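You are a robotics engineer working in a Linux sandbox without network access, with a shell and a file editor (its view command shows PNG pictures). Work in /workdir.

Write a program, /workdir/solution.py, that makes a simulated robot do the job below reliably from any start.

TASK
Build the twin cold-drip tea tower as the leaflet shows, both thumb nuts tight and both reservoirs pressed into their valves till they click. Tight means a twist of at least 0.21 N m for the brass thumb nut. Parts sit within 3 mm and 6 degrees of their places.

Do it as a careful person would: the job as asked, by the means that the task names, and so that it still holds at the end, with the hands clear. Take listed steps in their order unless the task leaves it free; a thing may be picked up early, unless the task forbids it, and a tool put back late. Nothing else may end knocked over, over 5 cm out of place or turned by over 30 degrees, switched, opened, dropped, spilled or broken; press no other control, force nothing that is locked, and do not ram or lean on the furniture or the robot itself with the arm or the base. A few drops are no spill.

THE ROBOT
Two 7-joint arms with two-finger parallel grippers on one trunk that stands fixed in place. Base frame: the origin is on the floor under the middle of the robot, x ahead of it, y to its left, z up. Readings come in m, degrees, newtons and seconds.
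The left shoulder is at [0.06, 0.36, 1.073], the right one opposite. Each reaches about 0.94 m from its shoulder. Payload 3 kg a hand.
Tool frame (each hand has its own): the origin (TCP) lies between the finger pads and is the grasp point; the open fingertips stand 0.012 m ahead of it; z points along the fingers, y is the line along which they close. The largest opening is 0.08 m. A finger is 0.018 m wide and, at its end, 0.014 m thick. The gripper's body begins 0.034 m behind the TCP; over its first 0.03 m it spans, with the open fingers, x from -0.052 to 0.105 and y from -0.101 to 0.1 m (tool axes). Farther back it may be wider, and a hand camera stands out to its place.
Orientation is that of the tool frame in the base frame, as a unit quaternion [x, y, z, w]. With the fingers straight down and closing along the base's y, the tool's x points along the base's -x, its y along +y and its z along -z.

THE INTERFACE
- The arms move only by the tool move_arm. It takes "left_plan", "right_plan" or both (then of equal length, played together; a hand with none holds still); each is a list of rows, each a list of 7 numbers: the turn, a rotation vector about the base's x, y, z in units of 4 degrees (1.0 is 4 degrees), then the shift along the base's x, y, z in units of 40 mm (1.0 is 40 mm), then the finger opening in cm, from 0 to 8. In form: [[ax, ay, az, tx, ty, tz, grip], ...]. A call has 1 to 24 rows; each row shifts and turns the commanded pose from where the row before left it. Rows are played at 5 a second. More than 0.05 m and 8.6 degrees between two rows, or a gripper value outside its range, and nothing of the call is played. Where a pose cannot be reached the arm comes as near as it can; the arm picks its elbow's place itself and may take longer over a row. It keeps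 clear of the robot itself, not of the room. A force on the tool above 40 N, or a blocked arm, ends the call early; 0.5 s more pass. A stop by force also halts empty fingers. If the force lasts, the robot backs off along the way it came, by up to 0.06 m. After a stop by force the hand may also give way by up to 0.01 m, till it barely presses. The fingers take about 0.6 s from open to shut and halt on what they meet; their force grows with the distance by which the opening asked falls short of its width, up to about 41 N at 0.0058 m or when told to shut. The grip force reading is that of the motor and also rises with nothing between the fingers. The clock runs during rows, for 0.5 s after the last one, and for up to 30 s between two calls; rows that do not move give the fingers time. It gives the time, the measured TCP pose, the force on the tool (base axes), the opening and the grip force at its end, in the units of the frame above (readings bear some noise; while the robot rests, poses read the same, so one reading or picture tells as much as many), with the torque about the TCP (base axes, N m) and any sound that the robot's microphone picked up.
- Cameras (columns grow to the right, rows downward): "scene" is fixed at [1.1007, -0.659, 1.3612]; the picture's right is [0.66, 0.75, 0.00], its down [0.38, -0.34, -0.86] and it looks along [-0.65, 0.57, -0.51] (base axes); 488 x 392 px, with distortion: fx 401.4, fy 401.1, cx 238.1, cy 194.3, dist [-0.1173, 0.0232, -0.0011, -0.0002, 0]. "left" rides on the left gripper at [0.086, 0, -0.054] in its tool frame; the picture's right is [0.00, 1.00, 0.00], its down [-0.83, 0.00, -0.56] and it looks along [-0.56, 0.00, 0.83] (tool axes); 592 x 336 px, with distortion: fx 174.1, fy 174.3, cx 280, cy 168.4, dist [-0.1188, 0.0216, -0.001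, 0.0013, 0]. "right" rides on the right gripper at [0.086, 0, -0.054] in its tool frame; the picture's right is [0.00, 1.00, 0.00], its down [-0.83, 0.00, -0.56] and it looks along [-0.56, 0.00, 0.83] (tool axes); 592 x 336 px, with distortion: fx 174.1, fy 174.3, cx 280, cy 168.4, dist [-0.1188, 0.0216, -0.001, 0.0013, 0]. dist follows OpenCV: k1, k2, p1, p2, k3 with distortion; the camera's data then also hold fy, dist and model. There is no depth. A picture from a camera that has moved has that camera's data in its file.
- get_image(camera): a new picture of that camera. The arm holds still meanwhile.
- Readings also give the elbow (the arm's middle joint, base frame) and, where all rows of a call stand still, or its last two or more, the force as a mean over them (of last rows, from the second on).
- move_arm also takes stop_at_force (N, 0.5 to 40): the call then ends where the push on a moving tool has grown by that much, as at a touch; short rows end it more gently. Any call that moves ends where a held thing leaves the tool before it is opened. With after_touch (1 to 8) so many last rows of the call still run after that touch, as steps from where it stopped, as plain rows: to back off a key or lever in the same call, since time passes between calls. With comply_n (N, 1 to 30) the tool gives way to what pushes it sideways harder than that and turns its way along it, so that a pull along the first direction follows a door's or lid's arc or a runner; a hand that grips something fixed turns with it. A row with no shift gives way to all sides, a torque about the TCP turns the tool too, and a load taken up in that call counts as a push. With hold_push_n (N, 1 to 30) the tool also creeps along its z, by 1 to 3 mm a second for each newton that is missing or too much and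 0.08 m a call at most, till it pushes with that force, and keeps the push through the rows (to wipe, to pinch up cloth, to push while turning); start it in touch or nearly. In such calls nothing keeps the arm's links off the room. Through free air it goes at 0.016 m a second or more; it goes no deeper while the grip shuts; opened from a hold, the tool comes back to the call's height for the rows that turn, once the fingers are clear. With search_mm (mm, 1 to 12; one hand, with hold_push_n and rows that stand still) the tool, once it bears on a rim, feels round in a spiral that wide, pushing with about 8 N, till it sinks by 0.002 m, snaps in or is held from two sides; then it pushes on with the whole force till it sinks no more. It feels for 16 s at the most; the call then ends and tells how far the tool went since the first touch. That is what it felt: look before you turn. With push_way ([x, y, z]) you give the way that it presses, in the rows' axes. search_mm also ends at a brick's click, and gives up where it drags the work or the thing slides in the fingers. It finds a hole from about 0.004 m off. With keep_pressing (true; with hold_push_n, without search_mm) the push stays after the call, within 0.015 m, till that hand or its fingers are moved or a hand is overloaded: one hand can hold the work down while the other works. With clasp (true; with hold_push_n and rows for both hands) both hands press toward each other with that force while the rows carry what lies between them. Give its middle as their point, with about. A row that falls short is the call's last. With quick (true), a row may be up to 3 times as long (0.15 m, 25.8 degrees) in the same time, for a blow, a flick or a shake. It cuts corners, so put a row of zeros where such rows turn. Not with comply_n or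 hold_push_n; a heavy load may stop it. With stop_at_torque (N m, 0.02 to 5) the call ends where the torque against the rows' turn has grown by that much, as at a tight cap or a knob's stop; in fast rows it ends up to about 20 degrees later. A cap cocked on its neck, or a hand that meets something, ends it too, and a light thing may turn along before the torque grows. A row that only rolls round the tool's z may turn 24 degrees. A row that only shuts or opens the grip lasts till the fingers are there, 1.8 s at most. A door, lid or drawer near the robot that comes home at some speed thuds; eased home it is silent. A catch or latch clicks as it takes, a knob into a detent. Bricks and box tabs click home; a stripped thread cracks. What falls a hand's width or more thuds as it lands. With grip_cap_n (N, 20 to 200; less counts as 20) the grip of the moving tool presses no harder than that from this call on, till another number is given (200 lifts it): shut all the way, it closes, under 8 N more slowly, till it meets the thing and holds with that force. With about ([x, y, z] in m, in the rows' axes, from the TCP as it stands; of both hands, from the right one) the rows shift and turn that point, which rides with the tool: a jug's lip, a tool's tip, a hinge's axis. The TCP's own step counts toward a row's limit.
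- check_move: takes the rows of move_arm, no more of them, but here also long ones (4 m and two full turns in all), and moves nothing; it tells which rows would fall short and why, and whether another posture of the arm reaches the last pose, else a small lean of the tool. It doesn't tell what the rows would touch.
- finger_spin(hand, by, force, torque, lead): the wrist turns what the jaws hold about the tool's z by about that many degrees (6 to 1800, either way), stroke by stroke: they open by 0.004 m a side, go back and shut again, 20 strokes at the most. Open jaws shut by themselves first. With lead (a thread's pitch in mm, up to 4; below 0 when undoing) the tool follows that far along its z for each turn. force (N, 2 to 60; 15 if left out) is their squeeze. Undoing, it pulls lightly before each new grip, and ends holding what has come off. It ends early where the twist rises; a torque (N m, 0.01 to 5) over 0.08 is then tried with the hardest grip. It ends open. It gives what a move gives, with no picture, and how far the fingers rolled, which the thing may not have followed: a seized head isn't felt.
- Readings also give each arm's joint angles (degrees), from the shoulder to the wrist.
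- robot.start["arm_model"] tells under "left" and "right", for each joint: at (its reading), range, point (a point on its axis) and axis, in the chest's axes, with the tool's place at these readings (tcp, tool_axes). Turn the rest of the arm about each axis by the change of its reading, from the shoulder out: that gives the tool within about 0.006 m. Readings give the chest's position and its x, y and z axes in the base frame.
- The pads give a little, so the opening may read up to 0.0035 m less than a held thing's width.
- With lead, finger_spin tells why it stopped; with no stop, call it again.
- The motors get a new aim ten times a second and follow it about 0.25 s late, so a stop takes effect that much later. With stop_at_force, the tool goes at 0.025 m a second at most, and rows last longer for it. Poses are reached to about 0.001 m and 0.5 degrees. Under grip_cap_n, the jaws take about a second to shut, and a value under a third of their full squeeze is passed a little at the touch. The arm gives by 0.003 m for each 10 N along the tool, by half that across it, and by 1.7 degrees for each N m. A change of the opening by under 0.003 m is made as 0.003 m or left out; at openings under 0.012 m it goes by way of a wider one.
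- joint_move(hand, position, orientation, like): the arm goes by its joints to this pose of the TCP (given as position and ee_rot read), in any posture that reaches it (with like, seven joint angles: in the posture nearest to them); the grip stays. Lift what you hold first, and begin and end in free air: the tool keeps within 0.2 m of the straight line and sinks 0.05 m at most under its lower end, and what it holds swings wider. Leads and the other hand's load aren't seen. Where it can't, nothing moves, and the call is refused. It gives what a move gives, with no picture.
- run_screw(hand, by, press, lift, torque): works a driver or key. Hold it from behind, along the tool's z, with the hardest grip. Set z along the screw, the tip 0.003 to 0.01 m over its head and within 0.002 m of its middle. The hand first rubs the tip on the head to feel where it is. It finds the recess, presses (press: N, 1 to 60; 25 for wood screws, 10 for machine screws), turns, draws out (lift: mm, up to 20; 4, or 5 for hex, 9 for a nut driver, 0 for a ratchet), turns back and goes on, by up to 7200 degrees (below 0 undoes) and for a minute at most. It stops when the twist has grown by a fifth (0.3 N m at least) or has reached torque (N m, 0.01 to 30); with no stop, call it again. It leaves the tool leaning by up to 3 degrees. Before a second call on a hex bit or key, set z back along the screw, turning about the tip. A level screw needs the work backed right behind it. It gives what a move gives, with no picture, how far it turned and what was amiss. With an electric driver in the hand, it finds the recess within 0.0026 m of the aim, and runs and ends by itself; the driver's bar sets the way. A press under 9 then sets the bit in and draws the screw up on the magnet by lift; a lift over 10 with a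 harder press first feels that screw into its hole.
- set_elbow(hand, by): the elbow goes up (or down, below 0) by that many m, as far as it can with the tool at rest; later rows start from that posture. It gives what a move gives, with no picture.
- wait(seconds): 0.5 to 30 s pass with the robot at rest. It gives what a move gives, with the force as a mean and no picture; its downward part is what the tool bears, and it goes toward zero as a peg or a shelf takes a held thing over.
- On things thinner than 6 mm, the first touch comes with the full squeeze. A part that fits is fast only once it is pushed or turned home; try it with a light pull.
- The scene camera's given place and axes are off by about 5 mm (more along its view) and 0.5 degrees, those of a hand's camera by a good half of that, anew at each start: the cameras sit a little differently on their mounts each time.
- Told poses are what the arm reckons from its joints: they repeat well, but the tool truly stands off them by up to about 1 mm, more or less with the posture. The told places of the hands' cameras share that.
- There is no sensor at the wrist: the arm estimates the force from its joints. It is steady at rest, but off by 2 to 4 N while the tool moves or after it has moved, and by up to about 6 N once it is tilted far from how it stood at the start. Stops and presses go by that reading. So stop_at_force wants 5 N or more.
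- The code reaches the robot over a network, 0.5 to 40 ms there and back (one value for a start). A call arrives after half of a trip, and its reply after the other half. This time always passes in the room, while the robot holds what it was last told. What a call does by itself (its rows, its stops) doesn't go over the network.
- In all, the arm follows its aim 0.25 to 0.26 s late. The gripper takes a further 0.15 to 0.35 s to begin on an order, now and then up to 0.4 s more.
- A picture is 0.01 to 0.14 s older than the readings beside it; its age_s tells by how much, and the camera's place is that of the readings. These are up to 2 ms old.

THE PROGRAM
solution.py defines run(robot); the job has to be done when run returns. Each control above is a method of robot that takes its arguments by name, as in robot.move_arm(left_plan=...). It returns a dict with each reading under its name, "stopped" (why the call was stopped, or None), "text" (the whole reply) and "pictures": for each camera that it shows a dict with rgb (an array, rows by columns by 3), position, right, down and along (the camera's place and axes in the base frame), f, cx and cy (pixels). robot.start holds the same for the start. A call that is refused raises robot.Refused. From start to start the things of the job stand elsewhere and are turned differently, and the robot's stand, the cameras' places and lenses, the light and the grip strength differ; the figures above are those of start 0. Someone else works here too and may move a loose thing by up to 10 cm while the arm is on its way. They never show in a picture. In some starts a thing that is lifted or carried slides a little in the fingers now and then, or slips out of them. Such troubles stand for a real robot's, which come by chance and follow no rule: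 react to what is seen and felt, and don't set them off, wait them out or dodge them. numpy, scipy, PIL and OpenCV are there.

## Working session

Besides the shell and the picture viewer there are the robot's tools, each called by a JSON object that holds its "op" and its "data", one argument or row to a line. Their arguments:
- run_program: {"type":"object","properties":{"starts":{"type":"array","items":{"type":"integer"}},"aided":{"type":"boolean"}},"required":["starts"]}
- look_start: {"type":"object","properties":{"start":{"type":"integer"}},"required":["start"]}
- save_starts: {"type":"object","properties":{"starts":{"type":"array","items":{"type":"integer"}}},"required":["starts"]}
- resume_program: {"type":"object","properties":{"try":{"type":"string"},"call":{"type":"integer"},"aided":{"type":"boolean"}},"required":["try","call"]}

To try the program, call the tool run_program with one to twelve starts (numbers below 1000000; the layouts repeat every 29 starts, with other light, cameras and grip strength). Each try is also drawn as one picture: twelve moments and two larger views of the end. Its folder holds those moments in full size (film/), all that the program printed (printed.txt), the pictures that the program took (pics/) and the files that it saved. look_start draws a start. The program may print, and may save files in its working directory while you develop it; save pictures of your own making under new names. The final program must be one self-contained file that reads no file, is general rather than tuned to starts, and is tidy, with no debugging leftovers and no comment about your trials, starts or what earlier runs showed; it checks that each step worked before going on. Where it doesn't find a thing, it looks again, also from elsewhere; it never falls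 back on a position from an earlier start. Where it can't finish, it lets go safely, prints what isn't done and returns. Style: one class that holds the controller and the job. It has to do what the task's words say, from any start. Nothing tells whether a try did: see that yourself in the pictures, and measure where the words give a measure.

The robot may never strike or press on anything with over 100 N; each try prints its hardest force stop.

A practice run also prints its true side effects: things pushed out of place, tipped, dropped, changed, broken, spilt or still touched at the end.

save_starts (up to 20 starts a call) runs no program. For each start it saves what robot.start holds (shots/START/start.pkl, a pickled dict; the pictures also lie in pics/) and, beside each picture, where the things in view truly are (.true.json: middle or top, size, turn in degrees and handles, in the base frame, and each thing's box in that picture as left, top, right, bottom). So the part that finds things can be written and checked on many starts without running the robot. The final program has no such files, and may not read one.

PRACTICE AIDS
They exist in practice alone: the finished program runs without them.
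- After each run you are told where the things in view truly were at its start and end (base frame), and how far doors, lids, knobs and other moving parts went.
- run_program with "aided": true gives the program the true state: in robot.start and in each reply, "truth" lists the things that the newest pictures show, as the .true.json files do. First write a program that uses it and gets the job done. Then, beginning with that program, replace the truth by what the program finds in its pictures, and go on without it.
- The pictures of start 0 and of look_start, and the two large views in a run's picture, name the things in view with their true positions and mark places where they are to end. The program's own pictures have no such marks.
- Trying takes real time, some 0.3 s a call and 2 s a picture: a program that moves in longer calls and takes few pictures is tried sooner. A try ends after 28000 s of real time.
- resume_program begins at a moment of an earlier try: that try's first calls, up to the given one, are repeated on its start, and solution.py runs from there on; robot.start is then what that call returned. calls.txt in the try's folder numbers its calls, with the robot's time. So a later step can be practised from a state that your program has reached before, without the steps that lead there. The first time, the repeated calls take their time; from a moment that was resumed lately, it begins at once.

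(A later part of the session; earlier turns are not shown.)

```bash
cd /workdir; cat src/c_see.py
```

```text
    # ------------------------------------------------------------------ pictures

    def make_view(self, hand, picture, gap):
        """A picture with the pose that the tool had, which the camera's data give without noise."""
        u, _, vt = np.linalg.svd(np.c_[picture["right"], picture["down"], picture["along"]])
        axes = u @ vt @ CAMERA_AXES.T
        view = Record(hand=hand, R=axes, p=np.array(picture["position"]) - axes @ CAMERA_PLACE,
                      image=np.asarray(picture["rgb"], np.float32), shares=None, load=[], dist=picture["dist"],
                      lens=(picture["f"], picture.get("fy", picture["f"]), picture["cx"], picture["cy"]))
        view.free = np.zeros(view.image.shape[:2], np.uint8)
        view.free[3:-3, 3:-3] = 1
        mount = self.arms[hand].mount
        boxes = [((-0.034, 0.034), (y, y + 0.052), (-0.05, -0.033)) for y in (-0.104, -0.052, 0, 0.052)]
        for side in (-1, 1):
            boxes.append(((-0.01, 0.01), side * (gap / 2 + np.array([0, 0.016])), (-0.008, 0.0135)))
            boxes.append(((-0.012, 0.012), side * (gap / 2 + np.array([0.004, 0.029])), (-0.036, -0.006)))
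        for box in boxes:
            corners = np.array(np.meshgrid(*box)).reshape(3, -1).T
            pixels = self.pixels(view, (corners - mount.p) @ mount.R)
            hull = cv2.convexHull(np.round(pixels).astype(np.int32))
            cv2.fillConvexPoly(view.free, hull, 0)
        view.free = cv2.erode(view.free, np.ones((3, 3), np.uint8))
        return view

    def camera(self, view):
        mount = self.arms[view.hand].mount
        return Record(p=view.p + view.R @ mount.p, R=view.R @ mount.R)

    @staticmethod
    def pixels(view, rays):
        """Where points given in the camera's axes lie in the picture."""
        depth = np.maximum(rays[..., 2], np.hypot(rays[..., 0], rays[..., 1]) / 3 + 1e-6)
        x, y = rays[..., 0] / depth, rays[..., 1] / depth
        k1, k2, p1, p2, k3 = view.dist
        r2 = x * x + y * y
        k = 1 + r2 * (k1 + r2 * (k2 + r2 * k3))
        return np.stack([view.lens[0] * (x * k + 2 * p1 * x * y + p2 * (r2 + 2 * x * x)) + view.lens[2],
                         view.lens[1] * (y * k + p1 * (r2 + 2 * y * y) + 2 * p2 * x * y) + view.lens[3]], -1)

    def project(self, view, points):
        camera = self.camera(view)
        return self.pixels(view, (points - camera.p) @ camera.R)

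    @staticmethod
    def sample(image, pixels, how=cv2.INTER_LINEAR):
        return cv2.remap(image, np.atleast_3d(pixels).reshape(len(pixels), -1, 2).astype(np.float32), None, how)

    def colour_shares(self, view):
        """For each named colour, how likely each pixel is to have it."""
        if view.shares is None:
            logs = np.log(cv2.GaussianBlur(view.image, (0, 0), 0.6) + 8)
            features = np.dstack([logs[..., 1], logs[..., 0] - logs[..., 1], logs[..., 2] - logs[..., 1]])
            on_table = self.project(view, np.mgrid[0.27:0.95:0.01, -0.26:0.3:0.01, TABLE:TABLE + 1].T.reshape(-1, 3))
            seen = self.sample(features, on_table)[self.sample(view.free, on_table, cv2.INTER_NEAREST) > 0]
            table = np.median(seen, 0)
            for _ in range(3):
                table = np.median(seen[np.argsort((np.abs(seen - table) / [5, 1, 1.5]).max(1))[:len(seen) // 2]], 0)
            likely = {name: np.exp(-0.5 * (((features - table - np.float32(mean)) / np.float32(spread)) ** 2).sum(2))
                      for name, (mean, spread) in COLOURS.items()}
            total = sum(likely.values()) + 0.02
            view.shares = {name: (value / total).astype(np.float16) for name, value in likely.items()}
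        return view.shares

    # ------------------------------------------------------------------ finding parts

    def candidates(self, kind, views, count, solids=()):
        """The places on the table whose colours fit this kind best, as (score, pose)."""
        model, step = KINDS[kind], 0.002
        grid = np.moveaxis(np.mgrid[0.16:1.02:step, -0.34:0.48:step].astype(np.float32), 0, -1)
        layers = {}
        for probe in model.probes:
            if (probe.colours, probe.z) in layers:
                continue
            points = np.dstack([grid, np.full(grid.shape[:2], model.top + probe.z, np.float32)])
            total, weights = 0.0, 1e-3
            for view in views:
                pixels, eye = self.project(view, points), self.camera(view).p
                share = sum(self.colour_shares(view)[name].astype(np.float32) for name in probe.colours.split())
                steep = (eye[2] - points[..., 2]) / np.linalg.norm(points - eye, axis=2)
                weight = self.sample(view.free, pixels, cv2.INTER_NEAREST) * steep ** 3
                total, weights = total + weight * self.sample(share, pixels), weights + weight
            layers[probe.colours, probe.z] = (total / weights).astype(np.float32)
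        best, best_yaw = np.zeros(grid.shape[:2]), np.zeros(grid.shape[:2])
        for yaw in getattr(model, "yaws", [0]):
            score = 1.0
            for probe in model.probes:
                cells = np.round(probe.points @ upright(UP, yaw).R[:2, :2].T / step).astype(int)
                size = np.abs(cells).max(0)
                kernel = np.zeros(2 * size + 1, np.float32)
                np.add.at(kernel, tuple((cells + size).T), 1 / len(cells))
                share = cv2.filter2D(layers[probe.colours, probe.z], -1, kernel, borderType=cv2.BORDER_CONSTANT)
                score = score * np.clip(share if probe.wanted else 1 - share, 0.02, 1)
            best_yaw[score > best] = yaw
            best = np.maximum(best, score)
        if solids:
            best[distances(np.dstack([grid, np.zeros(best.shape)]), solids).min(2) < 0.004] = 0
        found = []
        for _ in range(count):
            cell = np.unravel_index(best.argmax(), best.shape)
            pose = upright([*grid[cell], model.top], best_yaw[cell])
            found.append((best[cell], pose))
            along = np.abs((grid - grid[cell]) @ pose.R[:2, :2]) - (0.1 if kind == "shelf" else 0, 0)
            best[np.hypot(np.maximum(along[..., 0], 0), along[..., 1]) < (0.018 if kind == "spacer" else 0.03)] = 0
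        return found

    # ------------------------------------------------------------------ fitting outlines

    @staticmethod
    def outline_points(outline, eye):
        """Points on an outline as seen from eye, with their tangents, outward normals and element numbers."""
        rows = []
        for number, element in enumerate(outline):
            sight = eye - element.at
            if element.form == "line":
                span = element.b - element.a
                count = int(np.clip(80 * np.linalg.norm(span) / np.linalg.norm(sight - element.a - span / 2), 4, 70))
                points = element.a + np.outer((np.arange(count) + 0.5) / count, span)
                along, outward = np.tile(span, (count, 1)), np.tile(element.a + element.b, (count, 1))
            elif element.form == "ring":
                count = int(np.clip(550 * element.r / np.linalg.norm(sight), 10, 120))
                angles = np.arange(count) * 2 * np.pi / count
                outward = np.c_[np.cos(angles), np.sin(angles), 0 * angles]
                near = outward @ sight > element.r
                outward = outward[{"all": near | ~near, "near": near, "far": ~near}[element.half]]
                points, along = element.r * outward, np.cross(UP, outward)
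            else:
                away = np.hypot(*sight[:2])
                if away < 1.5 * element.r:
                    continue
                count = int(np.clip(87 * (np.arctan2(away, sight[2] - element.height) - np.arctan2(away, sight[2])), 1, 50))
                angles = np.arctan2(sight[1], sight[0]) + np.repeat([-1, 1], count) * np.arccos(element.r / away)
                outward = np.c_[np.cos(angles), np.sin(angles), 0 * angles]
                heights = (np.arange(count) + 0.5) / count * element.height
                points, along = element.r * outward + np.outer(np.tile(heights, 2), UP), np.tile(UP, (2 * count, 1))
            rows.append(np.c_[points + element.at, along, outward, np.full(len(points), number)])
        rows = np.vstack(rows)
        return rows[:, :3], rows[:, 3:6], rows[:, 6:9], rows[:, 9].astype(int)

    def visible_outline(self, view, outline, pose, solids):
        """The outline's points in the part's frame that this view shows, with their normals in the picture."""
        eye = self.camera(view).p
        local, along, outward, number = self.outline_points(outline, (eye - pose.p) @ pose.R)
        points = local @ pose.R.T + pose.p
        pixels = self.project(view, points)
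        normal = (self.project(view, points + 1e-4 * along @ pose.R.T) - pixels)[:, ::-1] * (1, -1)
        normal /= np.linalg.norm(normal, axis=1)[:, None] + 1e-12
        normal *= np.sign(((self.project(view, points + 1e-4 * outward @ pose.R.T) - pixels) * normal).sum(1))[:, None]
        seen = self.sample(view.free, pixels, cv2.INTER_NEAREST)[:, 0] > 0
        rays = points[:, None] + (eye - points)[:, None] * np.linspace(0.03, 0.9, 60)[:, None]
        for columns, margin in ((solids, -0.0015), (view.load, 0.0015)):
            if columns and seen.any():
                seen[seen] = distances(rays[seen], columns, True).min((1, 2)) > margin
        shade = np.array([element.shade for element in outline])[number]
        return Record(view=view, local=local[seen], normal=normal[seen], number=number[seen], shade=shade[seen])

    def contrast(self, track, pixels, offsets):
        """The colour step across each outline point, moved along its normal by each of the offsets."""
        along = track.normal[:, None, ::-1] * (0.8, -0.8)
        spots = pixels[:, None] + offsets[:, None] * track.normal[:, None]
        step = sum(sign * self.sample(track.view.image, spots - sign * 0.5 * track.normal[:, None] + k * along,
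                                      cv2.INTER_CUBIC) for sign in (1, -1) for k in (-1, 0, 1)) / 3
        return np.linalg.norm(step, axis=2) * (track.shade[:, None] * step.sum(2) >= 0)

    def nearest_edges(self, track, pixels, reach):
        """How far along its normal each point's edge lies, in pixels, and how strong that edge is."""
        offsets = np.arange(-reach - 0.5, reach + 0.51, 0.25)
        step = self.contrast(track, pixels, offsets)
        peaks = (step[:, 1:-1] >= step[:, :-2]) & (step[:, 1:-1] > step[:, 2:])
        worth = peaks * np.sqrt(step[:, 1:-1]) * np.exp(-0.5 * (offsets[1:-1] / reach) ** 2)
        best, rows = worth.argmax(1) + 1, np.arange(len(step))
        a, b, c = (step[rows, best + k] for k in (-1, 0, 1))
        return offsets[best] + np.clip(0.125 * (a - c) / np.minimum(a - 2 * b + c, -1e-6), -0.125, 0.125), b * peaks.any(1)

    def best_shift(self, tracks, pose, search):
        """Of these shifts of the part, the one that lays its outline on the strongest edges."""
        score = np.zeros(len(search))
        offsets = np.arange(-30, 30.1, 0.5)
        for track in tracks:
            points = track.local @ pose.R.T + pose.p
            pixels = self.project(track.view, points)
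            step = self.contrast(track, pixels, offsets)
            shifted = points[:, None] + search[:, :3] + np.cross(search[:, 3:], (points - pose.p)[:, None])
            travel = self.project(track.view, shifted) - pixels[:, None]
            cells = np.clip(np.round(2 * (travel * track.normal[:, None]).sum(2) + 60), 0, 120).astype(int)
            score += np.take_along_axis(step / (step + 12), cells, 1).sum(0)
        return search[score.argmax()]

    def fit(self, outline, views, guess, spread, solids=(), search=None, calibrate=None):
        """Fits an outline to the views. spread is how far the pose may be off the guess (3 shifts, 3 turns).

        search holds shifts to try first. With calibrate (six such spreads) the camera mounts are fitted too.
        The result's quality is the share of the visible outline that lies on an edge.
        """
        pose = Record(p=guess.p.copy(), R=guess.R.copy(), quality=0.0, support=0)
        hands = sorted({view.hand for view in views}) if calibrate else []
        spreads = np.r_[spread, np.tile(calibrate or [], len(hands))].reshape(-1, 6) * np.repeat([1, np.pi / 180], 3)
        spreads = np.r_[spreads.ravel(), np.full(len(outline), 0.4)]
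        state = np.zeros(len(spreads))
        for stage, reach in enumerate((5, 4, 3, 2, 1.5, 1.5) if calibrate else (2.5, 2, 1.5, 1.25, 1.25)):
            if stage in (0, 2):
                tracks = [self.visible_outline(view, outline, pose, solids) for view in views]
                tracks = [track for track in tracks if len(track.local) > 3]
                if not tracks:
                    return pose
            if stage == 0 and search is not None:
                state[:6] = self.best_shift(tracks, pose, search)
                pose.p, pose.R = pose.p + state[:3], turn(state[3:6]) @ pose.R
            rows, errors, strengths = [], [], []
            for track in tracks:
                view, points = track.view, track.local @ pose.R.T + pose.p
                pixels = self.project(view, points)
                growth = state[-len(outline):][track.number]
                error, strength = self.nearest_edges(track, pixels + growth[:, None] * track.normal, reach)
                slope = ((self.project(view, points[:, None] + 1e-5 * np.eye(3)) - pixels[:, None])
                         * track.normal[:, None]).sum(2) / 1e-5
                blocks = [slope, np.cross(points - pose.p, slope)]
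                for hand in hands:
                    blocks += [-(hand == view.hand) * block @ view.R
                               for block in (slope, np.cross(points - self.camera(view).p, slope))]
                rows.append(np.hstack(blocks + [np.eye(len(outline))[track.number]]))
                errors.append(error)
                strengths.append(strength)
            rows, errors, strengths = np.vstack(rows), np.concatenate(errors), np.concatenate(strengths)
            change = np.zeros(len(state))
            for _ in range(4):
                left = errors - rows @ change
                weights = strengths ** 2 / (strengths ** 2 + 80) / (1 + (left / (0.35 * reach)) ** 2) ** 2 / 0.7 ** 2
                information = rows.T @ (weights[:, None] * rows) + np.diag(spreads ** -2.0)
                change = np.linalg.solve(information, rows.T @ (weights * errors) - state / spreads ** 2)
            state += change
            pose.p, pose.R = pose.p + change[:3], turn(change[3:6]) @ pose.R
            for k, hand in enumerate(hands, 1):
                mount = self.arms[hand].mount
                mount.p, mount.R = mount.p + change[6 * k:6 * k + 3], turn(change[6 * k + 3:6 * k + 6]) @ mount.R
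        on_edge = (np.abs(left) < 0.5) & (strengths > 5)
        pose.quality, pose.support = on_edge.mean(), int(on_edge.sum())
        pose.growth, pose.sigma = state[-len(outline):], np.sqrt(np.diag(np.linalg.inv(information)))
        return pose
```

```bash
cd /workdir; cat src/d_job.py; cat src/z_dev.py
```

```text
    # ------------------------------------------------------------------ surveying

    def sweep(self):
        """Pictures of the whole table from both hands."""
        for arm in self.arms.values():
            arm.opening = 0.08 if arm.p[2] > ROD_TOP + 0.04 else arm.opening
            self.rise(arm, max(1.08, self.travel_height(arm, arm.angles)))
            if abs(arm.angles[0]) > 30 or arm.side * arm.p[1] < 0.1:
                self.park(arm)
        height = max(1.06, self.travel_height(self.arms["left"], (0, 0, 0)))
        views = []
        for x in (0.34, 0.45, 0.56, 0.67, 0.77):
            plans = {}
            for hand, arm in self.arms.items():
                arm.opening, arm.parked = 0.08, False
                plans[hand] = self.rows(arm, (x, 0.165 * arm.side - 0.005, height), (0, 0, 0))
            self.check(arm, self.play(plans, 3))
            views += [self.look(arm) for arm in self.arms.values()]
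        return views

    def calibrate(self, views):
        """Finds the tower's base, and from views all round it, how each camera really sits on its hand."""
        model = KINDS["base"]
        self.tower = self.candidates("base", views, 1)[0][1]
        for hand, arm in self.arms.items():
            own = [view for view in views if view.hand == hand]
            for yaw, tilt, back in ((45, -15, 0.05), (90, 0, 0.04), (135, 25, -0.09), (180, 0, 0.09)):
                yaw = -arm.side * yaw
                place = np.r_[self.tower.p[:2], 1.08] - back * upright(UP, yaw).R[:, 0]
                self.travel(arm, place, np.array([yaw, tilt, 0.0]))
                own.append(self.look(arm))
            pose = self.fit(model.outline[:4], own, self.tower, [0.02, 0.02, 0.0005, 0.05, 0.05, 5],
                            search=shifts(0.012, 0.012, 0, 0.002), calibrate=[0.002] * 3 + [0.2] * 3)
            pose = self.fit(model.outline, own, pose, [0.02, 0.02, 0.0007, 0.1, 0.1, 5],
                            calibrate=[0.003] * 3 + [0.35] * 3)
            if pose.quality < 0.6:
                raise Setback("the tower's base was not found")
            self.tower = upright([*pose.p[:2], BASE_TOP], heading(pose))

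    def locate(self, kind, views, guess, reach, solids=()):
        """Fits a part that stands near guess."""
        search = shifts(reach, reach, 0, 0.002 if kind == "shelf" else 0.001)
        spread = [0.01, 0.01, 0.001, 0.1, 0.1, 0.1]
        if kind == "shelf":
            lying = TABLE + KINDS[kind].solids[0][2]
            search = np.vstack([search + np.eye(6)[2] * (top - guess.p[2]) for top in (KINDS[kind].top, lying)])
            spread = [0.01, 0.01, 0.01, 0.1, 0.1, 3]
        return self.fit(KINDS[kind].outline, views, guess, spread, solids, search)

    def nearest_views(self, views, point, count):
        showing = [view for view in views if self.sample(view.free, self.project(view, point[None]), cv2.INTER_NEAREST).all()]
        return sorted(showing, key=lambda view: np.linalg.norm(self.camera(view).p - 0.08 * view.R[:, 0] - point))[:count]

    def survey(self):
        """Finds all parts that are still to be fitted."""
        views = self.sweep()
        if self.leaflet is None:
            self.calibrate(views)
            guess = self.candidates("leaflet", views, 1)[0][1]
            self.leaflet = self.fit(KINDS["leaflet"].outline, views, guess, [0.05, 0.01, 0.001, 0.5, 0.1, 3],
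                                    search=shifts(0.02, 0.01, 0, 0.002))
        taken = [column(self.tower.p, 1, 0, (0.135, 0.055), heading(self.tower)),
                 column(self.leaflet.p + self.leaflet.R[:, 1] * 0.2, 1, 0, (1, 0.2), heading(self.leaflet))]
        self.loose = []
        for kind in dict.fromkeys(seat.kind for seat in self.seats if not seat.filled):
            found = [(colour, self.locate(kind, self.nearest_views(views, pose.p, 4), pose, 0.008))
                     for colour, pose in self.candidates(kind, views, 6, taken)]
            poses = []
            for _, pose in sorted(found, key=lambda pair: -pair[0] * pair[1].quality ** 2):
                if all(np.linalg.norm(pose.p - other.p) > 0.015 for other in poses):
                    poses.append(pose)
            wanted = sum(seat.kind == kind and not seat.filled for seat in self.seats)
            self.loose += [Record(kind=kind, pose=pose, detours=0) for pose in poses[:wanted]]
        if self.work_area is None:
            self.work_area = cv2.convexHull(np.float32([part.pose.p[:2] for part in self.loose]))
            self.holders = self.holders_of_parts()

    def holders_of_parts(self):
        """The blocks in which the valves and brew glasses stand, and the rings of the reservoirs."""
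        places = {kind: [part.pose.p for part in self.loose if part.kind == kind] for kind in KINDS}
        holders = [column(place, 0.757, 0.031) for place in places["reservoir"]]
        holders += [column(part.pose.p, 0.752, 0, (0.09, 0.05), heading(part.pose))
                    for part in self.loose if part.kind == "shelf" and part.pose.p[2] > 0.761]
        for glass in places["brew glass"]:
            valve = min(places["valve"], key=lambda place: abs(np.hypot(*(place - glass)[:2]) - 0.09))
            yaw = np.degrees(np.arctan2(*(valve - glass)[1::-1]))
            holders.append(column((valve + glass) / 2, 0.777, 0, (0.0725, 0.025), yaw))
        return holders

    # ------------------------------------------------------------------ taking and setting down

    def lower(self, arm, height, step, force=6):
        """Goes straight down (or up) to this height; tells whether a touch ended the move early."""
        stopped = self.play({arm.hand: self.rows(arm, [*arm.p[:2], height], step=step)}, stop_at_force=force)
        if stopped and "force on the tool" not in stopped:
            raise Setback(f"the {arm.hand} arm was stopped: {stopped}")
        return bool(stopped)

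    def take(self, plan):
        """Looks at the part from close by, grips it and lifts it clear of its place."""
        arm, part, kind, views = plan.arm, plan.part, plan.part.kind, []
        model, yaw = KINDS[kind], plan.take_yaw - heading(plan.part.pose)
        arm.opening = plan.grasp.opening
        for lift in (0.14, 0.04, None):
            position, angles = self.tool_pose(kind, part.pose, plan.grasp, heading(part.pose) + yaw, True)
            if lift is None:
                break
            place = self.within_reach(arm, position + lift * UP, angles)
            if views:
                self.go(arm, place, angles, 0.025, 3)
            else:
                self.travel(arm, place, angles)
            views.append(self.look(arm))
            pose = self.locate(kind, views, part.pose, 0.004 if len(views) > 1 else 0.01,
                               self.tower_solids() + self.loose_solids(part))
            if pose.quality < 0.3:
                raise Setback(f"the {kind} is not where it was")
            part.pose = upright(pose.p, heading(pose))
        self.go(arm, position + 0.03 * UP, angles)
        if self.lower(arm, position[2], 0.005):
            raise Setback(f"the fingers met something on their way to the {kind}")
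        width = self.set_fingers(arm, 0)
        if abs(width - model.width) > 0.004:
            raise Setback(f"the fingers closed on {width * 1000:.0f} mm instead of a {kind}")
        view = self.look(arm)
        grip = Record(p=(part.pose.p - view.p) @ view.R * (1, 0, 1), R=view.R.T @ upright(UP, arm.angles[0]).R)
        arm.held = Record(kind=kind, taken=grip, grip=grip)
        self.loose = [other for other in self.loose if other is not part]
        self.check_grip(arm, view)
        if self.lower(arm, arm.p[2] + 0.035, 0.005, 15):
            raise Setback(f"the {kind} is stuck in its place")

    def check_grip(self, arm, view):
        """Measures anew how the held part sits between the fingers."""
        held, model = arm.held, KINDS[arm.held.kind]
        if abs(self.reading[arm.hand + "_grip_width"] - model.width) > 0.004:
            raise Setback(f"the {held.kind} slipped out of the fingers")
        in_tool = Record(**{**vars(view), "p": np.zeros(3), "R": np.eye(3), "load": []})
        pose = self.fit(model.outline, [in_tool], held.taken, [0.0007, 0.001, 0.0005, 0.2, 0.2, 0.2])
        sideways = 0.002 if held.kind == "shelf" else 0
        slid = self.fit(model.outline, [in_tool], held.grip, [0.005, 0.001 + sideways, 0.005, 0.2 + 1000 * sideways, 8, 0.2 + 400 * sideways],
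                        (), shifts(0.003, sideways, 0.005, 0.001, 8))
        if slid.support > (1.0 if held.kind == "shelf" else 1.25) * pose.support:
            held.taken = pose = slid
        held.grip = Record(p=pose.p, R=pose.R)

    def holding_pose(self, arm, goal, yaw, lift=0.0):
        """The tool's pose that brings the held part upright to goal, or lift above it, at about this yaw."""
        grip = arm.held.grip
        level = angles_of(grip.R.T, 0)
        angles = np.array([yaw, *level[1:]])
        if arm.held.kind == "shelf":
            angles[0] += (heading(goal) + level[0] - yaw + 90) % 180 - 90
        axes = attitude(angles)
        mouth = grip.p - grip.R[:, 2] * KINDS[arm.held.kind].solids[-1][2]
        return goal.p + UP * (lift - KINDS[arm.held.kind].solids[-1][2]) - axes @ mouth, angles

    def release(self, arm):
        kind, arm.held = arm.held.kind, None
        self.set_fingers(arm, KINDS[kind].width + 0.01)
        self.go(arm, arm.p + 0.03 * UP, step=0.01)

    def set_down(self, arm, spot, yaw):
        """Sets the held part down on the table."""
        kind = arm.held.kind
        self.travel(arm, *self.holding_pose(arm, spot, yaw, 0.02))
        self.check_grip(arm, self.look(arm))
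        position, angles = self.holding_pose(arm, spot, yaw, 0.008)
        self.go(arm, position, angles)
        self.lower(arm, position[2] - 0.011, 0.001, 5)
        self.release(arm)
        self.loose.append(Record(kind=kind, pose=spot, detours=1))

    # ------------------------------------------------------------------ fitting parts

    def tower_outline(self):
        outline = list(KINDS["base"].outline)
        for seat in self.seats:
            if seat.filled:
                outline += moved(KINDS[seat.kind].outline[:4 if seat.kind == "shelf" else 1], seat.x, seat.top - BASE_TOP)
        return outline

    def find_tower(self, views):
        pose = self.fit(self.tower_outline(), views, self.tower, [0.01, 0.01, 0.0007, 0.05, 0.05, 2],
                        self.tower_solids(), shifts(0.008, 0.008, 0, 0.001))
        if pose.quality < 0.35:
            raise Setback("the tower is not where it was")
        self.tower = upright([*pose.p[:2], BASE_TOP], heading(pose))

    def aim(self, seat, views):
        """The seat's pose, measured on the very part or rod that is to guide the new part."""
        goal, under = self.seat_pose(seat), None
        if seat.guide == "base":
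            return goal
        if seat.guide in ("rod", "rods"):
            places = (0.0,) if seat.guide == "rod" else (-ROD_X, ROD_X)
            outline = [element for x in places for element in (flanks(-0.06, -0.002, 0.0039, x), ring(0, 0.003, x, "far"))]
            guess = upright([*goal.p[:2], ROD_TOP], heading(goal))
        else:
            under = [other for other in self.seats if other.filled and other.kind == seat.guide and other.x in (0, seat.x)][-1]
            outline, guess = KINDS[under.kind].outline, self.seat_pose(under)
        lengthy = seat.guide in ("rods", "shelf")
        pose = self.fit(outline, views, guess, [0.002, 0.002, 0.001, 0.1, 0.1, 0.5 if lengthy else 0.01],
                        self.tower_solids([under]))
        offset = (goal.p - guess.p) @ guess.R
        return upright([*(pose.p + pose.R @ (offset * (1, 1, 0)))[:2], seat.top], heading(pose))

    def view_seat(self, arm, seat, yaw):
        """Pictures of the seat from places where the held part does not hide it."""
        goal, views = self.seat_pose(seat), []
        angles = self.holding_pose(arm, goal, yaw)[1]
        height, eye = self.travel_height(arm, angles), attitude(angles) @ CAMERA_PLACE
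        back = 0.02 + (height + eye[2] - seat.top + KINDS[seat.kind].solids[-1][2]) * np.tan(np.radians(max(0, -angles[1])))
        spots = {"rod": [(0, 0.05), (0, -0.05)],
                 "rods": [(-ROD_X, 0.08), (ROD_X, 0.08), (ROD_X, -0.08), (-ROD_X, -0.08)]}.get(seat.guide, [(0, 0)])
        for along, aside in spots:
            place = goal.p + upright(UP, angles[0]).R @ [along - back - abs(aside) / 3, aside, 0] - eye
            self.travel(arm, self.within_reach(arm, [*place[:2], height], angles), angles)
            views.append(self.look(arm))
        return views

    def insert(self, arm, seat, goal, yaw):
        """Lowers the held part until it rests in its seat; where it bears on a rim, it feels for the hole."""
        for _ in range(5):
            home = self.holding_pose(arm, goal, yaw, seat.short)[0][2]
            touched = self.lower(arm, max(arm.p[2] - 0.024, home - 0.012), 0.001)
            if not touched and arm.p[2] > home + 0.016:
                touched = self.lower(arm, home + 0.006, 0.004, 8)
            if not touched and not self.lower(arm, home - 0.012, 0.001):
                raise Setback(f"the {seat.kind} found no seat")
            print("   home %.1f touch %.1f" % (home * 1000, arm.p[2] * 1000))
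            if arm.p[2] < home + 0.0035:
                return
            self.play({arm.hand: []}, 2, hold_push_n=7, search_mm=3, push_way=[0, 0, -1])
            self.check_grip(arm, self.look(arm))
            position, angles = self.holding_pose(arm, goal, yaw)
            self.go(arm, [*position[:2], arm.p[2] + 0.001], angles)
        raise Setback(f"the {seat.kind} does not go in")

    def fit_in(self, arm, seat, yaw):
        """Carries the held part to its seat and lowers it home."""
        kind, views = seat.kind, self.view_seat(arm, seat, yaw)
        self.check_grip(arm, views[-1])
        self.find_tower(views)
        goal = self.aim(seat, views)
        self.travel(arm, *self.holding_pose(arm, goal, yaw, seat.entry + 0.025))
        for lift in (0.006, 0.003):
            views.append(self.look(arm))
            self.check_grip(arm, views[-1])
            goal = self.aim(seat, views)
            self.go(arm, *self.holding_pose(arm, goal, yaw, seat.entry + lift), step=0.01, rest=3)
        self.insert(arm, seat, goal, yaw)
        if kind == "nut":
            self.tighten(arm)
        if kind == "reservoir":
            self.press(arm)
        self.look(arm)
        self.release(arm)
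        seat.filled = True
        self.go(arm, arm.p + 0.03 * UP, rest=3)
        self.fit(KINDS[kind].outline, [self.look(arm)], goal, [0.002, 0.002, 0.002, 0.1, 0.1, 1 if kind == "shelf" else 0.1],
                 self.tower_solids([seat]))

    def do_step(self, step):
        seats = [seat for seat in self.seats if seat.step == step and not seat.filled]
        kind, goals = seats[0].kind, [self.seat_pose(seat) for seat in seats]
        parts = [part for part in self.loose if part.kind == kind]
        plan = self.plan(parts, goals)
        movable = [part for part in parts if not part.detours]
        if min(plan.gaps) < (-0.001 if kind == "shelf" else 0.0025) and movable and kind not in ("valve", "brew glass", "reservoir"):
            detour = self.plan_detour(movable, goals)
            if detour and min(detour.gaps) > min(plan.gaps) + 0.001:
                self.take(detour)
                self.set_down(detour.arm, detour.spot, detour.put_yaw)
                return
        if min(plan.gaps) < -0.002:
            raise Setback(f"no {kind} can be reached")
        self.take(plan)
        self.fit_in(plan.arm, seats[plan.goal], plan.put_yaw)

    def build(self):
        if self.tower is None:
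            self.survey()
        while not all(seat.filled for seat in self.seats):
            self.do_step(min(seat.step for seat in self.seats if not seat.filled))
        for arm in self.arms.values():
            self.park(arm)


import pickle, time, base64, zlib, traceback, sys
np.set_printoptions(precision=2,suppress=True,linewidth=200)
class Proxy:
    def __init__(s,r,n): s.r=r;s.n=n;s.start=r.start;s.Refused=r.Refused;s.calls=[];s.pic=None
    def __getattr__(s,name):
        f=getattr(s.r,name)
        def g(**k):
            res=f(**k);s.n+=1
            if name=='get_image': s.pic=res['pictures'][k['camera']];s.truth=res.get('truth')
            else:
                s.calls.append((s.n,name,k,{a:b for a,b in res.items() if a not in('pictures','text','truth')}))
                extra=[l for l in res['text'].split('\n') if not l.startswith(('t:','left','right','chest','truth'))]
                if extra and not(len(extra)==1 and res['stopped'] and 'as much as was asked' in res['stopped']): print('   #%d %s:'%(s.n,name),' | '.join(extra)[:400])
            return res
        return g
def ang(R): return Rotation.from_matrix(R).as_rotvec(degrees=True)
class Dev(TeaTower):
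    def __init__(s,robot,state=None):
        st=pickle.loads(zlib.decompress(base64.b64decode(state))) if state else None
        s.log=[];s.views={};s.t0=time.time()
        robot=Proxy(robot,st['n'] if st else 0)
        if st:
            s.robot=robot;s.reading={**st['reading'],**robot.start};s.__dict__.update(st['vars'])
        else: super().__init__(robot)
    def snap(s,tag):
        v={k:x for k,x in vars(s).items() if k not in('robot','reading','log','views','t0')}
        pickle.dump(dict(n=s.robot.n,vars=v,reading={k:x for k,x in s.reading.items() if k not in('pictures','truth')},tag=tag),open('state_%03d.pkl'%s.robot.n,'wb'))
    def make_view(s,hand,picture,gap):
        v=super().make_view(hand,picture,gap);v.id=s.robot.n
        s.views[v.id]=(hand,{k:x for k,x in picture.items() if k!='rgb'},gap,s.robot.truth)
        return v
    def look(s,arm):
        p,a=arm.p.copy(),np.array(arm.angles,float);v=super().look(arm)
        s.log.append(dict(what='look',id=v.id,by=sys._getframe(1).f_code.co_name,sent=(p,a),got=(v.p,arm.angles),held=arm.held and pickle.loads(pickle.dumps(arm.held)),elbow=s.reading[arm.hand+'_elbow'],joints=s.reading[arm.hand+'_joint angles']))
        return v
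    def fit(s,outline,views,guess,spread,solids=(),search=None,calibrate=None):
        mounts={h:Record(p=a.mount.p.copy(),R=a.mount.R.copy()) for h,a in s.arms.items()}
        r=super().fit(outline,views,guess,spread,solids,search,calibrate)
        by=sys._getframe(1).f_code.co_name
        if by=='locate': by=sys._getframe(2).f_code.co_name+'.locate'
        if not by.startswith(('<list','survey.')):
            s.log.append(dict(what='fit',by=by,outline=outline,views=[(v.id,v.p,v.R,v.load) for v in views],guess=Record(p=guess.p,R=guess.R),spread=spread,solids=solids,search=search,calibrate=calibrate,result=r,mounts=mounts))
            print('   %-12s #%d'%(by,views[-1].id),'p',(r.p*1000).round(1),'d',((r.p-guess.p)*1000).round(1),ang(r.R@guess.R.T).round(2),'q%.2f n%d'%(r.quality,r.support))
        return r
    def lower(s,arm,height,step,force=6,**k):
        z=arm.p[2];r=super().lower(arm,height,step,force,**k)
        print('   lower #%d %.1f->%.1f at %.1f %s'%(s.robot.n,z*1e3,height*1e3,s.told_position(arm)[2]*1e3,'TOUCH' if r else ''),'F',s.reading[arm.hand+'_wrist_force'],'M',s.reading[arm.hand+'_moment'])
        return r
    def set_fingers(s,arm,o,*a,**k):
        w=super().set_fingers(arm,o,*a,**k);print('   fingers %.1f -> %.1f gf %s'%(o*1e3,w*1e3,s.reading[arm.hand+'_grasp_force']));return w
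    def survey(s,*a):
        super().survey(*a)
        print('SURVEY tower',(s.tower.p*1000).round(1),round(heading(s.tower),2),' '.join('%s(%.0f,%.0f q%.2f)'%(p.kind[:4],*p.pose.p[:2]*1000,p.pose.quality) for p in s.loose if hasattr(p.pose,'quality')))
        for h,a in s.arms.items(): print(' mount',h,(a.mount.p-CAMERA_PLACE)*1000,ang(a.mount.R@CAMERA_AXES.T))
    def do_step(s,step):
        s.snap(('step',step));return super().do_step(step)
    def take(s,P):
        g=P.grasp;print('TAKE #%d t%.0f real%.0f'%(s.robot.n,s.reading['t'],time.time()-s.t0),P.part.kind,P.arm.hand,(P.part.pose.p*1000).round(),'tilt',g.tilt,'along %.0f aside %.0f'%(g.along*1e3,g.aside*1e3),'roll',g.roll,'yaws %.0f %.0f'%(P.take_yaw,P.put_yaw),'gaps',np.array(P.gaps)*1000)
        return super().take(P)
    def fit_in(s,arm,seat,yaw):
        s.snap(('fit_in',arm.hand,[i for i,x in enumerate(s.seats) if x is seat][0],yaw));print(' FIT #%d'%s.robot.n,seat.kind,seat.x);return super().fit_in(arm,seat,yaw)
def run(robot):
    d=Dev(robot,STATE)
    try:
        tag=pickle.loads(zlib.decompress(base64.b64decode(STATE)))['tag'] if STATE else ('step',)
        if 'experiment' in globals(): experiment(d,tag)
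        else:
            if tag[0]=='fit_in': d.fit_in(d.arms[tag[1]],d.seats[tag[2]],tag[3])
            d.build()
    except Exception: traceback.print_exc(file=sys.stdout);d.snap(('step',-1))
    print('END #%d t%.0f real%.0f'%(d.robot.n,d.reading['t'],time.time()-d.t0),'filled',sum(x.filled for x in d.seats))
    pickle.dump(dict(log=d.log,views=d.views,calls=d.robot.calls),open('log.pkl','wb'))
```

```bash
cd /workdir; cat off.py an.py t_plan.py t_hand.py; ls runs; ls /tmp/*.py
```

```text
import sys,time,types,pickle,glob
import numpy as np, cv2
np.set_printoptions(precision=2,suppress=True,linewidth=200)
src=open('/workdir/src/a_head.py').read()+''.join(open(f).read() for f in sorted(glob.glob('/workdir/src/[b-y]_*.py')))
exec(compile(src,'see','exec'))
def new():
    return TeaTower(Record(start=pickle.load(open('/workdir/shots/0/start.pkl','rb'))))
def mnt(s,h): m=s.arms[h].mount; return np.r_[(m.p-CAMERA_PLACE)*1000,Rotation.from_matrix(m.R@CAMERA_AXES.T).as_rotvec(degrees=True)]
def square(r,step):
    return shifts(r,r,0,step)
def overlay(s,view,outline,pose,solids=(),scale=4,pad=14,size=None):
    t=s.visible_outline(view,outline,pose,solids); px=s.project(view,t.local@pose.R.T+pose.p)
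    im=view.image[...,::-1].astype(np.uint8).copy(); im[view.free==0]//=2
    if len(px)==0: return im[:50,:50]
    lo=np.maximum(px.min(0)-pad,0).astype(int);hi=(px.max(0)+pad).astype(int)
    if size: scale=size/(hi-lo).max()
    im=cv2.resize(im[lo[1]:hi[1],lo[0]:hi[0]],None,fx=scale,fy=scale,interpolation=cv2.INTER_CUBIC)
    for u in (px-lo+.5)*scale-.5: cv2.circle(im,tuple(np.round(u).astype(int)),0 if scale<3 else 1,(0,255,0),-1)
    return im
from off import *
import off,json,os
from vw import mont,hs,vs
class U(pickle.Unpickler):
    def find_class(s,m,n):
        return getattr(off,n) if m.startswith('<') else super().find_class(m,n)
def rundir(run): return glob.glob(f'/workdir/runs/{run}*')[0]
def load(run):
    L=U(open(rundir(run)+'/log.pkl','rb')).load();L['dir']=rundir(run);L['s']=new();return L
def picfile(L,i):
    if 'files' not in L:
        L['files']={}
        J=[(f,np.array(json.load(open(f))['position'])) for f in sorted(glob.glob(L['dir']+'/pics/*.json')) if not f.endswith('true.json') and not os.path.basename(f).startswith('000')]
        k=0
        for j in sorted(L['views']):
            while np.abs(J[k][1]-L['views'][j][1]['position']).max()>1e-4 or L['views'][j][0] not in J[k][0]: k+=1
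            L['files'][j]=J[k][0][:-5]+'.png';k+=1
    return L['files'][i]
def raw(L,i): return cv2.imread(picfile(L,i))
def view(L,i):
    h,p,gap,_=L['views'][i];v=L['s'].make_view(h,{**p,'rgb':raw(L,i)[...,::-1]},gap);v.id=i;return v
def views_of(L,f):
    for h,m in f['mounts'].items(): L['s'].arms[h].mount=Record(p=m.p.copy(),R=m.R.copy())
    V=[]
    for i,p,R,ld in f['views']:
        v=view(L,i);v.p,v.R,v.load=p,R,ld;V.append(v)
    return V
def fits(L,by=None,i=None): return [f for f in L['log'] if f['what']=='fit' and (by is None or f['by'].startswith(by)) and (i is None or f['views'][-1][0]==i)]
def show(L,f,size=400,only=None):
    V=views_of(L,f)
    return [overlay(L['s'],v,f['outline'],f['result'],f['solids'],size=size) for v in (V if only is None else V[-only:])]
from off import *
def setup(st):
    D=pickle.load(open(f'v/det{st}.pkl','rb'));s=new()
    s.tower=D['base'][0];s.leaflet=D['leaflet'][0]
    s.loose=[Record(kind=k,pose=upright([*p.p[:2],KINDS[k].top if p.p[2]>0.761 or k!='shelf' else 0.755],heading(p)),detours=0,weighed=-1) for k in D if k not in('base','leaflet') for p in D[k]]
    s.holders=s.holders_of_parts()
    s.holes=[p.pose.p-UP*KINDS[p.kind].solids[0][2] for p in s.loose if p.kind in ('brew glass','reservoir')]
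    s.work_area=cv2.convexHull(np.float32([p.pose.p[:2] for p in s.loose]))
    return s
def why(s,P,goal):
    k=P.part.kind;ob=s.obstacles(P.part);out=[]
    for i in (0,1):
        pos,ang=s.tool_pose(k,[P.part.pose,goal][i],P.grasp,[P.take_yaw,P.put_yaw][i],i==0)
        import off;rec=[];d0=off.distances
        def d(*a):
            r=d0(*a);rec.append((a,r));return r
        off.distances=d;g=s.strain(P.arm,pos,ang,[P.grasp.opening,KINDS[k].width+.01][i],ob,[])[1];off.distances=d0
        (pts,cols),r=rec[0];rad=np.r_[s.hand_spheres(P.arm,.05)[:,3],[.058]*15];r=r-rad[:,None];a,b=np.unravel_index(r.argmin(),r.shape)
        out.append((g,' <%s %s yaw%.0f pt%s ob%d%s>'%('TP'[i],(P.part.pose.p[:2]*1000).round(),ang[0],((pts[a]-pos)@attitude(ang)*1000).round(),b,(np.array(cols[b])[[0,1,6,7]]*1000).round())))
    return min(out)[1]
def rehearse(s):
    line='';ok=True
    while not all(x.filled for x in s.seats):
        step=min(x.step for x in s.seats if not x.filled);seats=[x for x in s.seats if x.step==step and not x.filled]
        try: P=s.next_plan(seats)
        except Setback as e:
            ok=False;P=s.plan([p for p in s.loose if p.kind==seats[0].kind],[s.seat_pose(x) for x in seats]);line+=' FAIL'
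            if P.cost==np.inf: return line+' %s NONE'%seats[0].kind
        g=P.grasp;k=P.part.kind
        if P.spot is not None:
            line+=' [@%d %s:%s,t%d,g%.0f %s->%s]'%(step,k[:4],P.arm.hand[0],g.tilt,P.gap*1e3,(P.part.pose.p[:2]*1e3).round(),(P.spot.p[:2]*1e3).round());P.part.pose=P.spot;P.part.detours+=1;pass;continue
        if P.gap<0.002: line+=why(s,P,s.seat_pose(seats[P.goal]))
        if P.gap<0.003 or abs(g.tilt)>32 or k=='shelf' or (k=='nut' and g.tilt):
            line+=' %s:%s,t%d%s%s,g%.0f'%(k[:4],P.arm.hand[0],g.tilt,',a%.0f,s%.0f,r%d'%(g.along*1e3,g.aside*1e3,g.roll) if k=='shelf' else '',' shallow'*(g.depth!=KINDS[k].depth),P.gap*1000)
        seats[P.goal].filled=True;s.loose=[p for p in s.loose if p is not P.part]
        for a in s.arms.values(): a.parked=a is not P.arm
    return line
if __name__=='__main__':
  for st in map(int,sys.argv[1:]):
    t0=time.time();print(st,rehearse(setup(st)),'T%.0f'%(time.time()-t0),flush=True)
from an import *
L=load('020');s=L['s'];H=pickle.load(open(L['dir']+'/hand.pkl','rb'));ims=[]
for i,p,q in H:
    v=view(L,i);R=Rotation.from_quat(q).as_matrix();im=raw(L,i).copy()
    c=s.project(v,(np.array(p)+R@[0,0,-0.06])[None])[0].astype(int)
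    x0,y0=max(0,c[0]-85),max(0,c[1]-75);k=3.5
    im=cv2.resize(im[y0:y0+140,x0:x0+170],None,fx=k,fy=k,interpolation=cv2.INTER_CUBIC)
    C=np.array(np.meshgrid([-.032,.032],[-.103,.103],[-.034,-.11])).reshape(3,-1).T
    U=((s.project(v,C@R.T+p)-(x0,y0)+.5)*k).astype(int)
    for a in range(8):
        for b in range(a):
            if (C[a]!=C[b]).sum()==1: cv2.line(im,tuple(U[a]),tuple(U[b]),(0,255,0),1)
    im=cv2.resize(raw(L,i)[y0:y0+140,x0:x0+170],None,fx=k,fy=k,interpolation=cv2.INTER_CUBIC)
    B=s.hand_spheres(s.arms['left'],0.08);W=B[:,:3]@R.T+p;m=np.zeros(im.shape[:2],np.uint8)
    for u,w,r in zip((s.project(v,W)-(x0,y0)+.5)*k,W,B[:,3]): cv2.circle(m,tuple(u.astype(int)),int(r*174*k/np.linalg.norm(w-s.camera(v).p)),1,-1)
    cv2.drawContours(im,cv2.findContours(m,cv2.RETR_LIST,cv2.CHAIN_APPROX_NONE)[0],-1,(0,255,0),1)
    ims.append(im)
mont([ims[i] for i in (0,1,3,4,5,7)],3,scale=.8)
003_start1
004_start0
005_start0
006_start0
007_start29
008_start58
009_start0
009_start1
009_start10
009_start11
009_start2
009_start3
009_start4
009_start5
009_start6
009_start7
009_start8
009_start9
010_start12
010_start13
010_start14
010_start15
010_start16
010_start17
010_start18
010_start19
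010_start20
011_start21
011_start22
011_start23
011_start24
011_start25
011_start26
011_start27
011_start28
012_start0
013_start0
014_start0
015_start0
016_start0
017_start0
018_start0
019_start0
020_start0
/tmp/a.py
/tmp/ex1.py
/tmp/ex2.py
```

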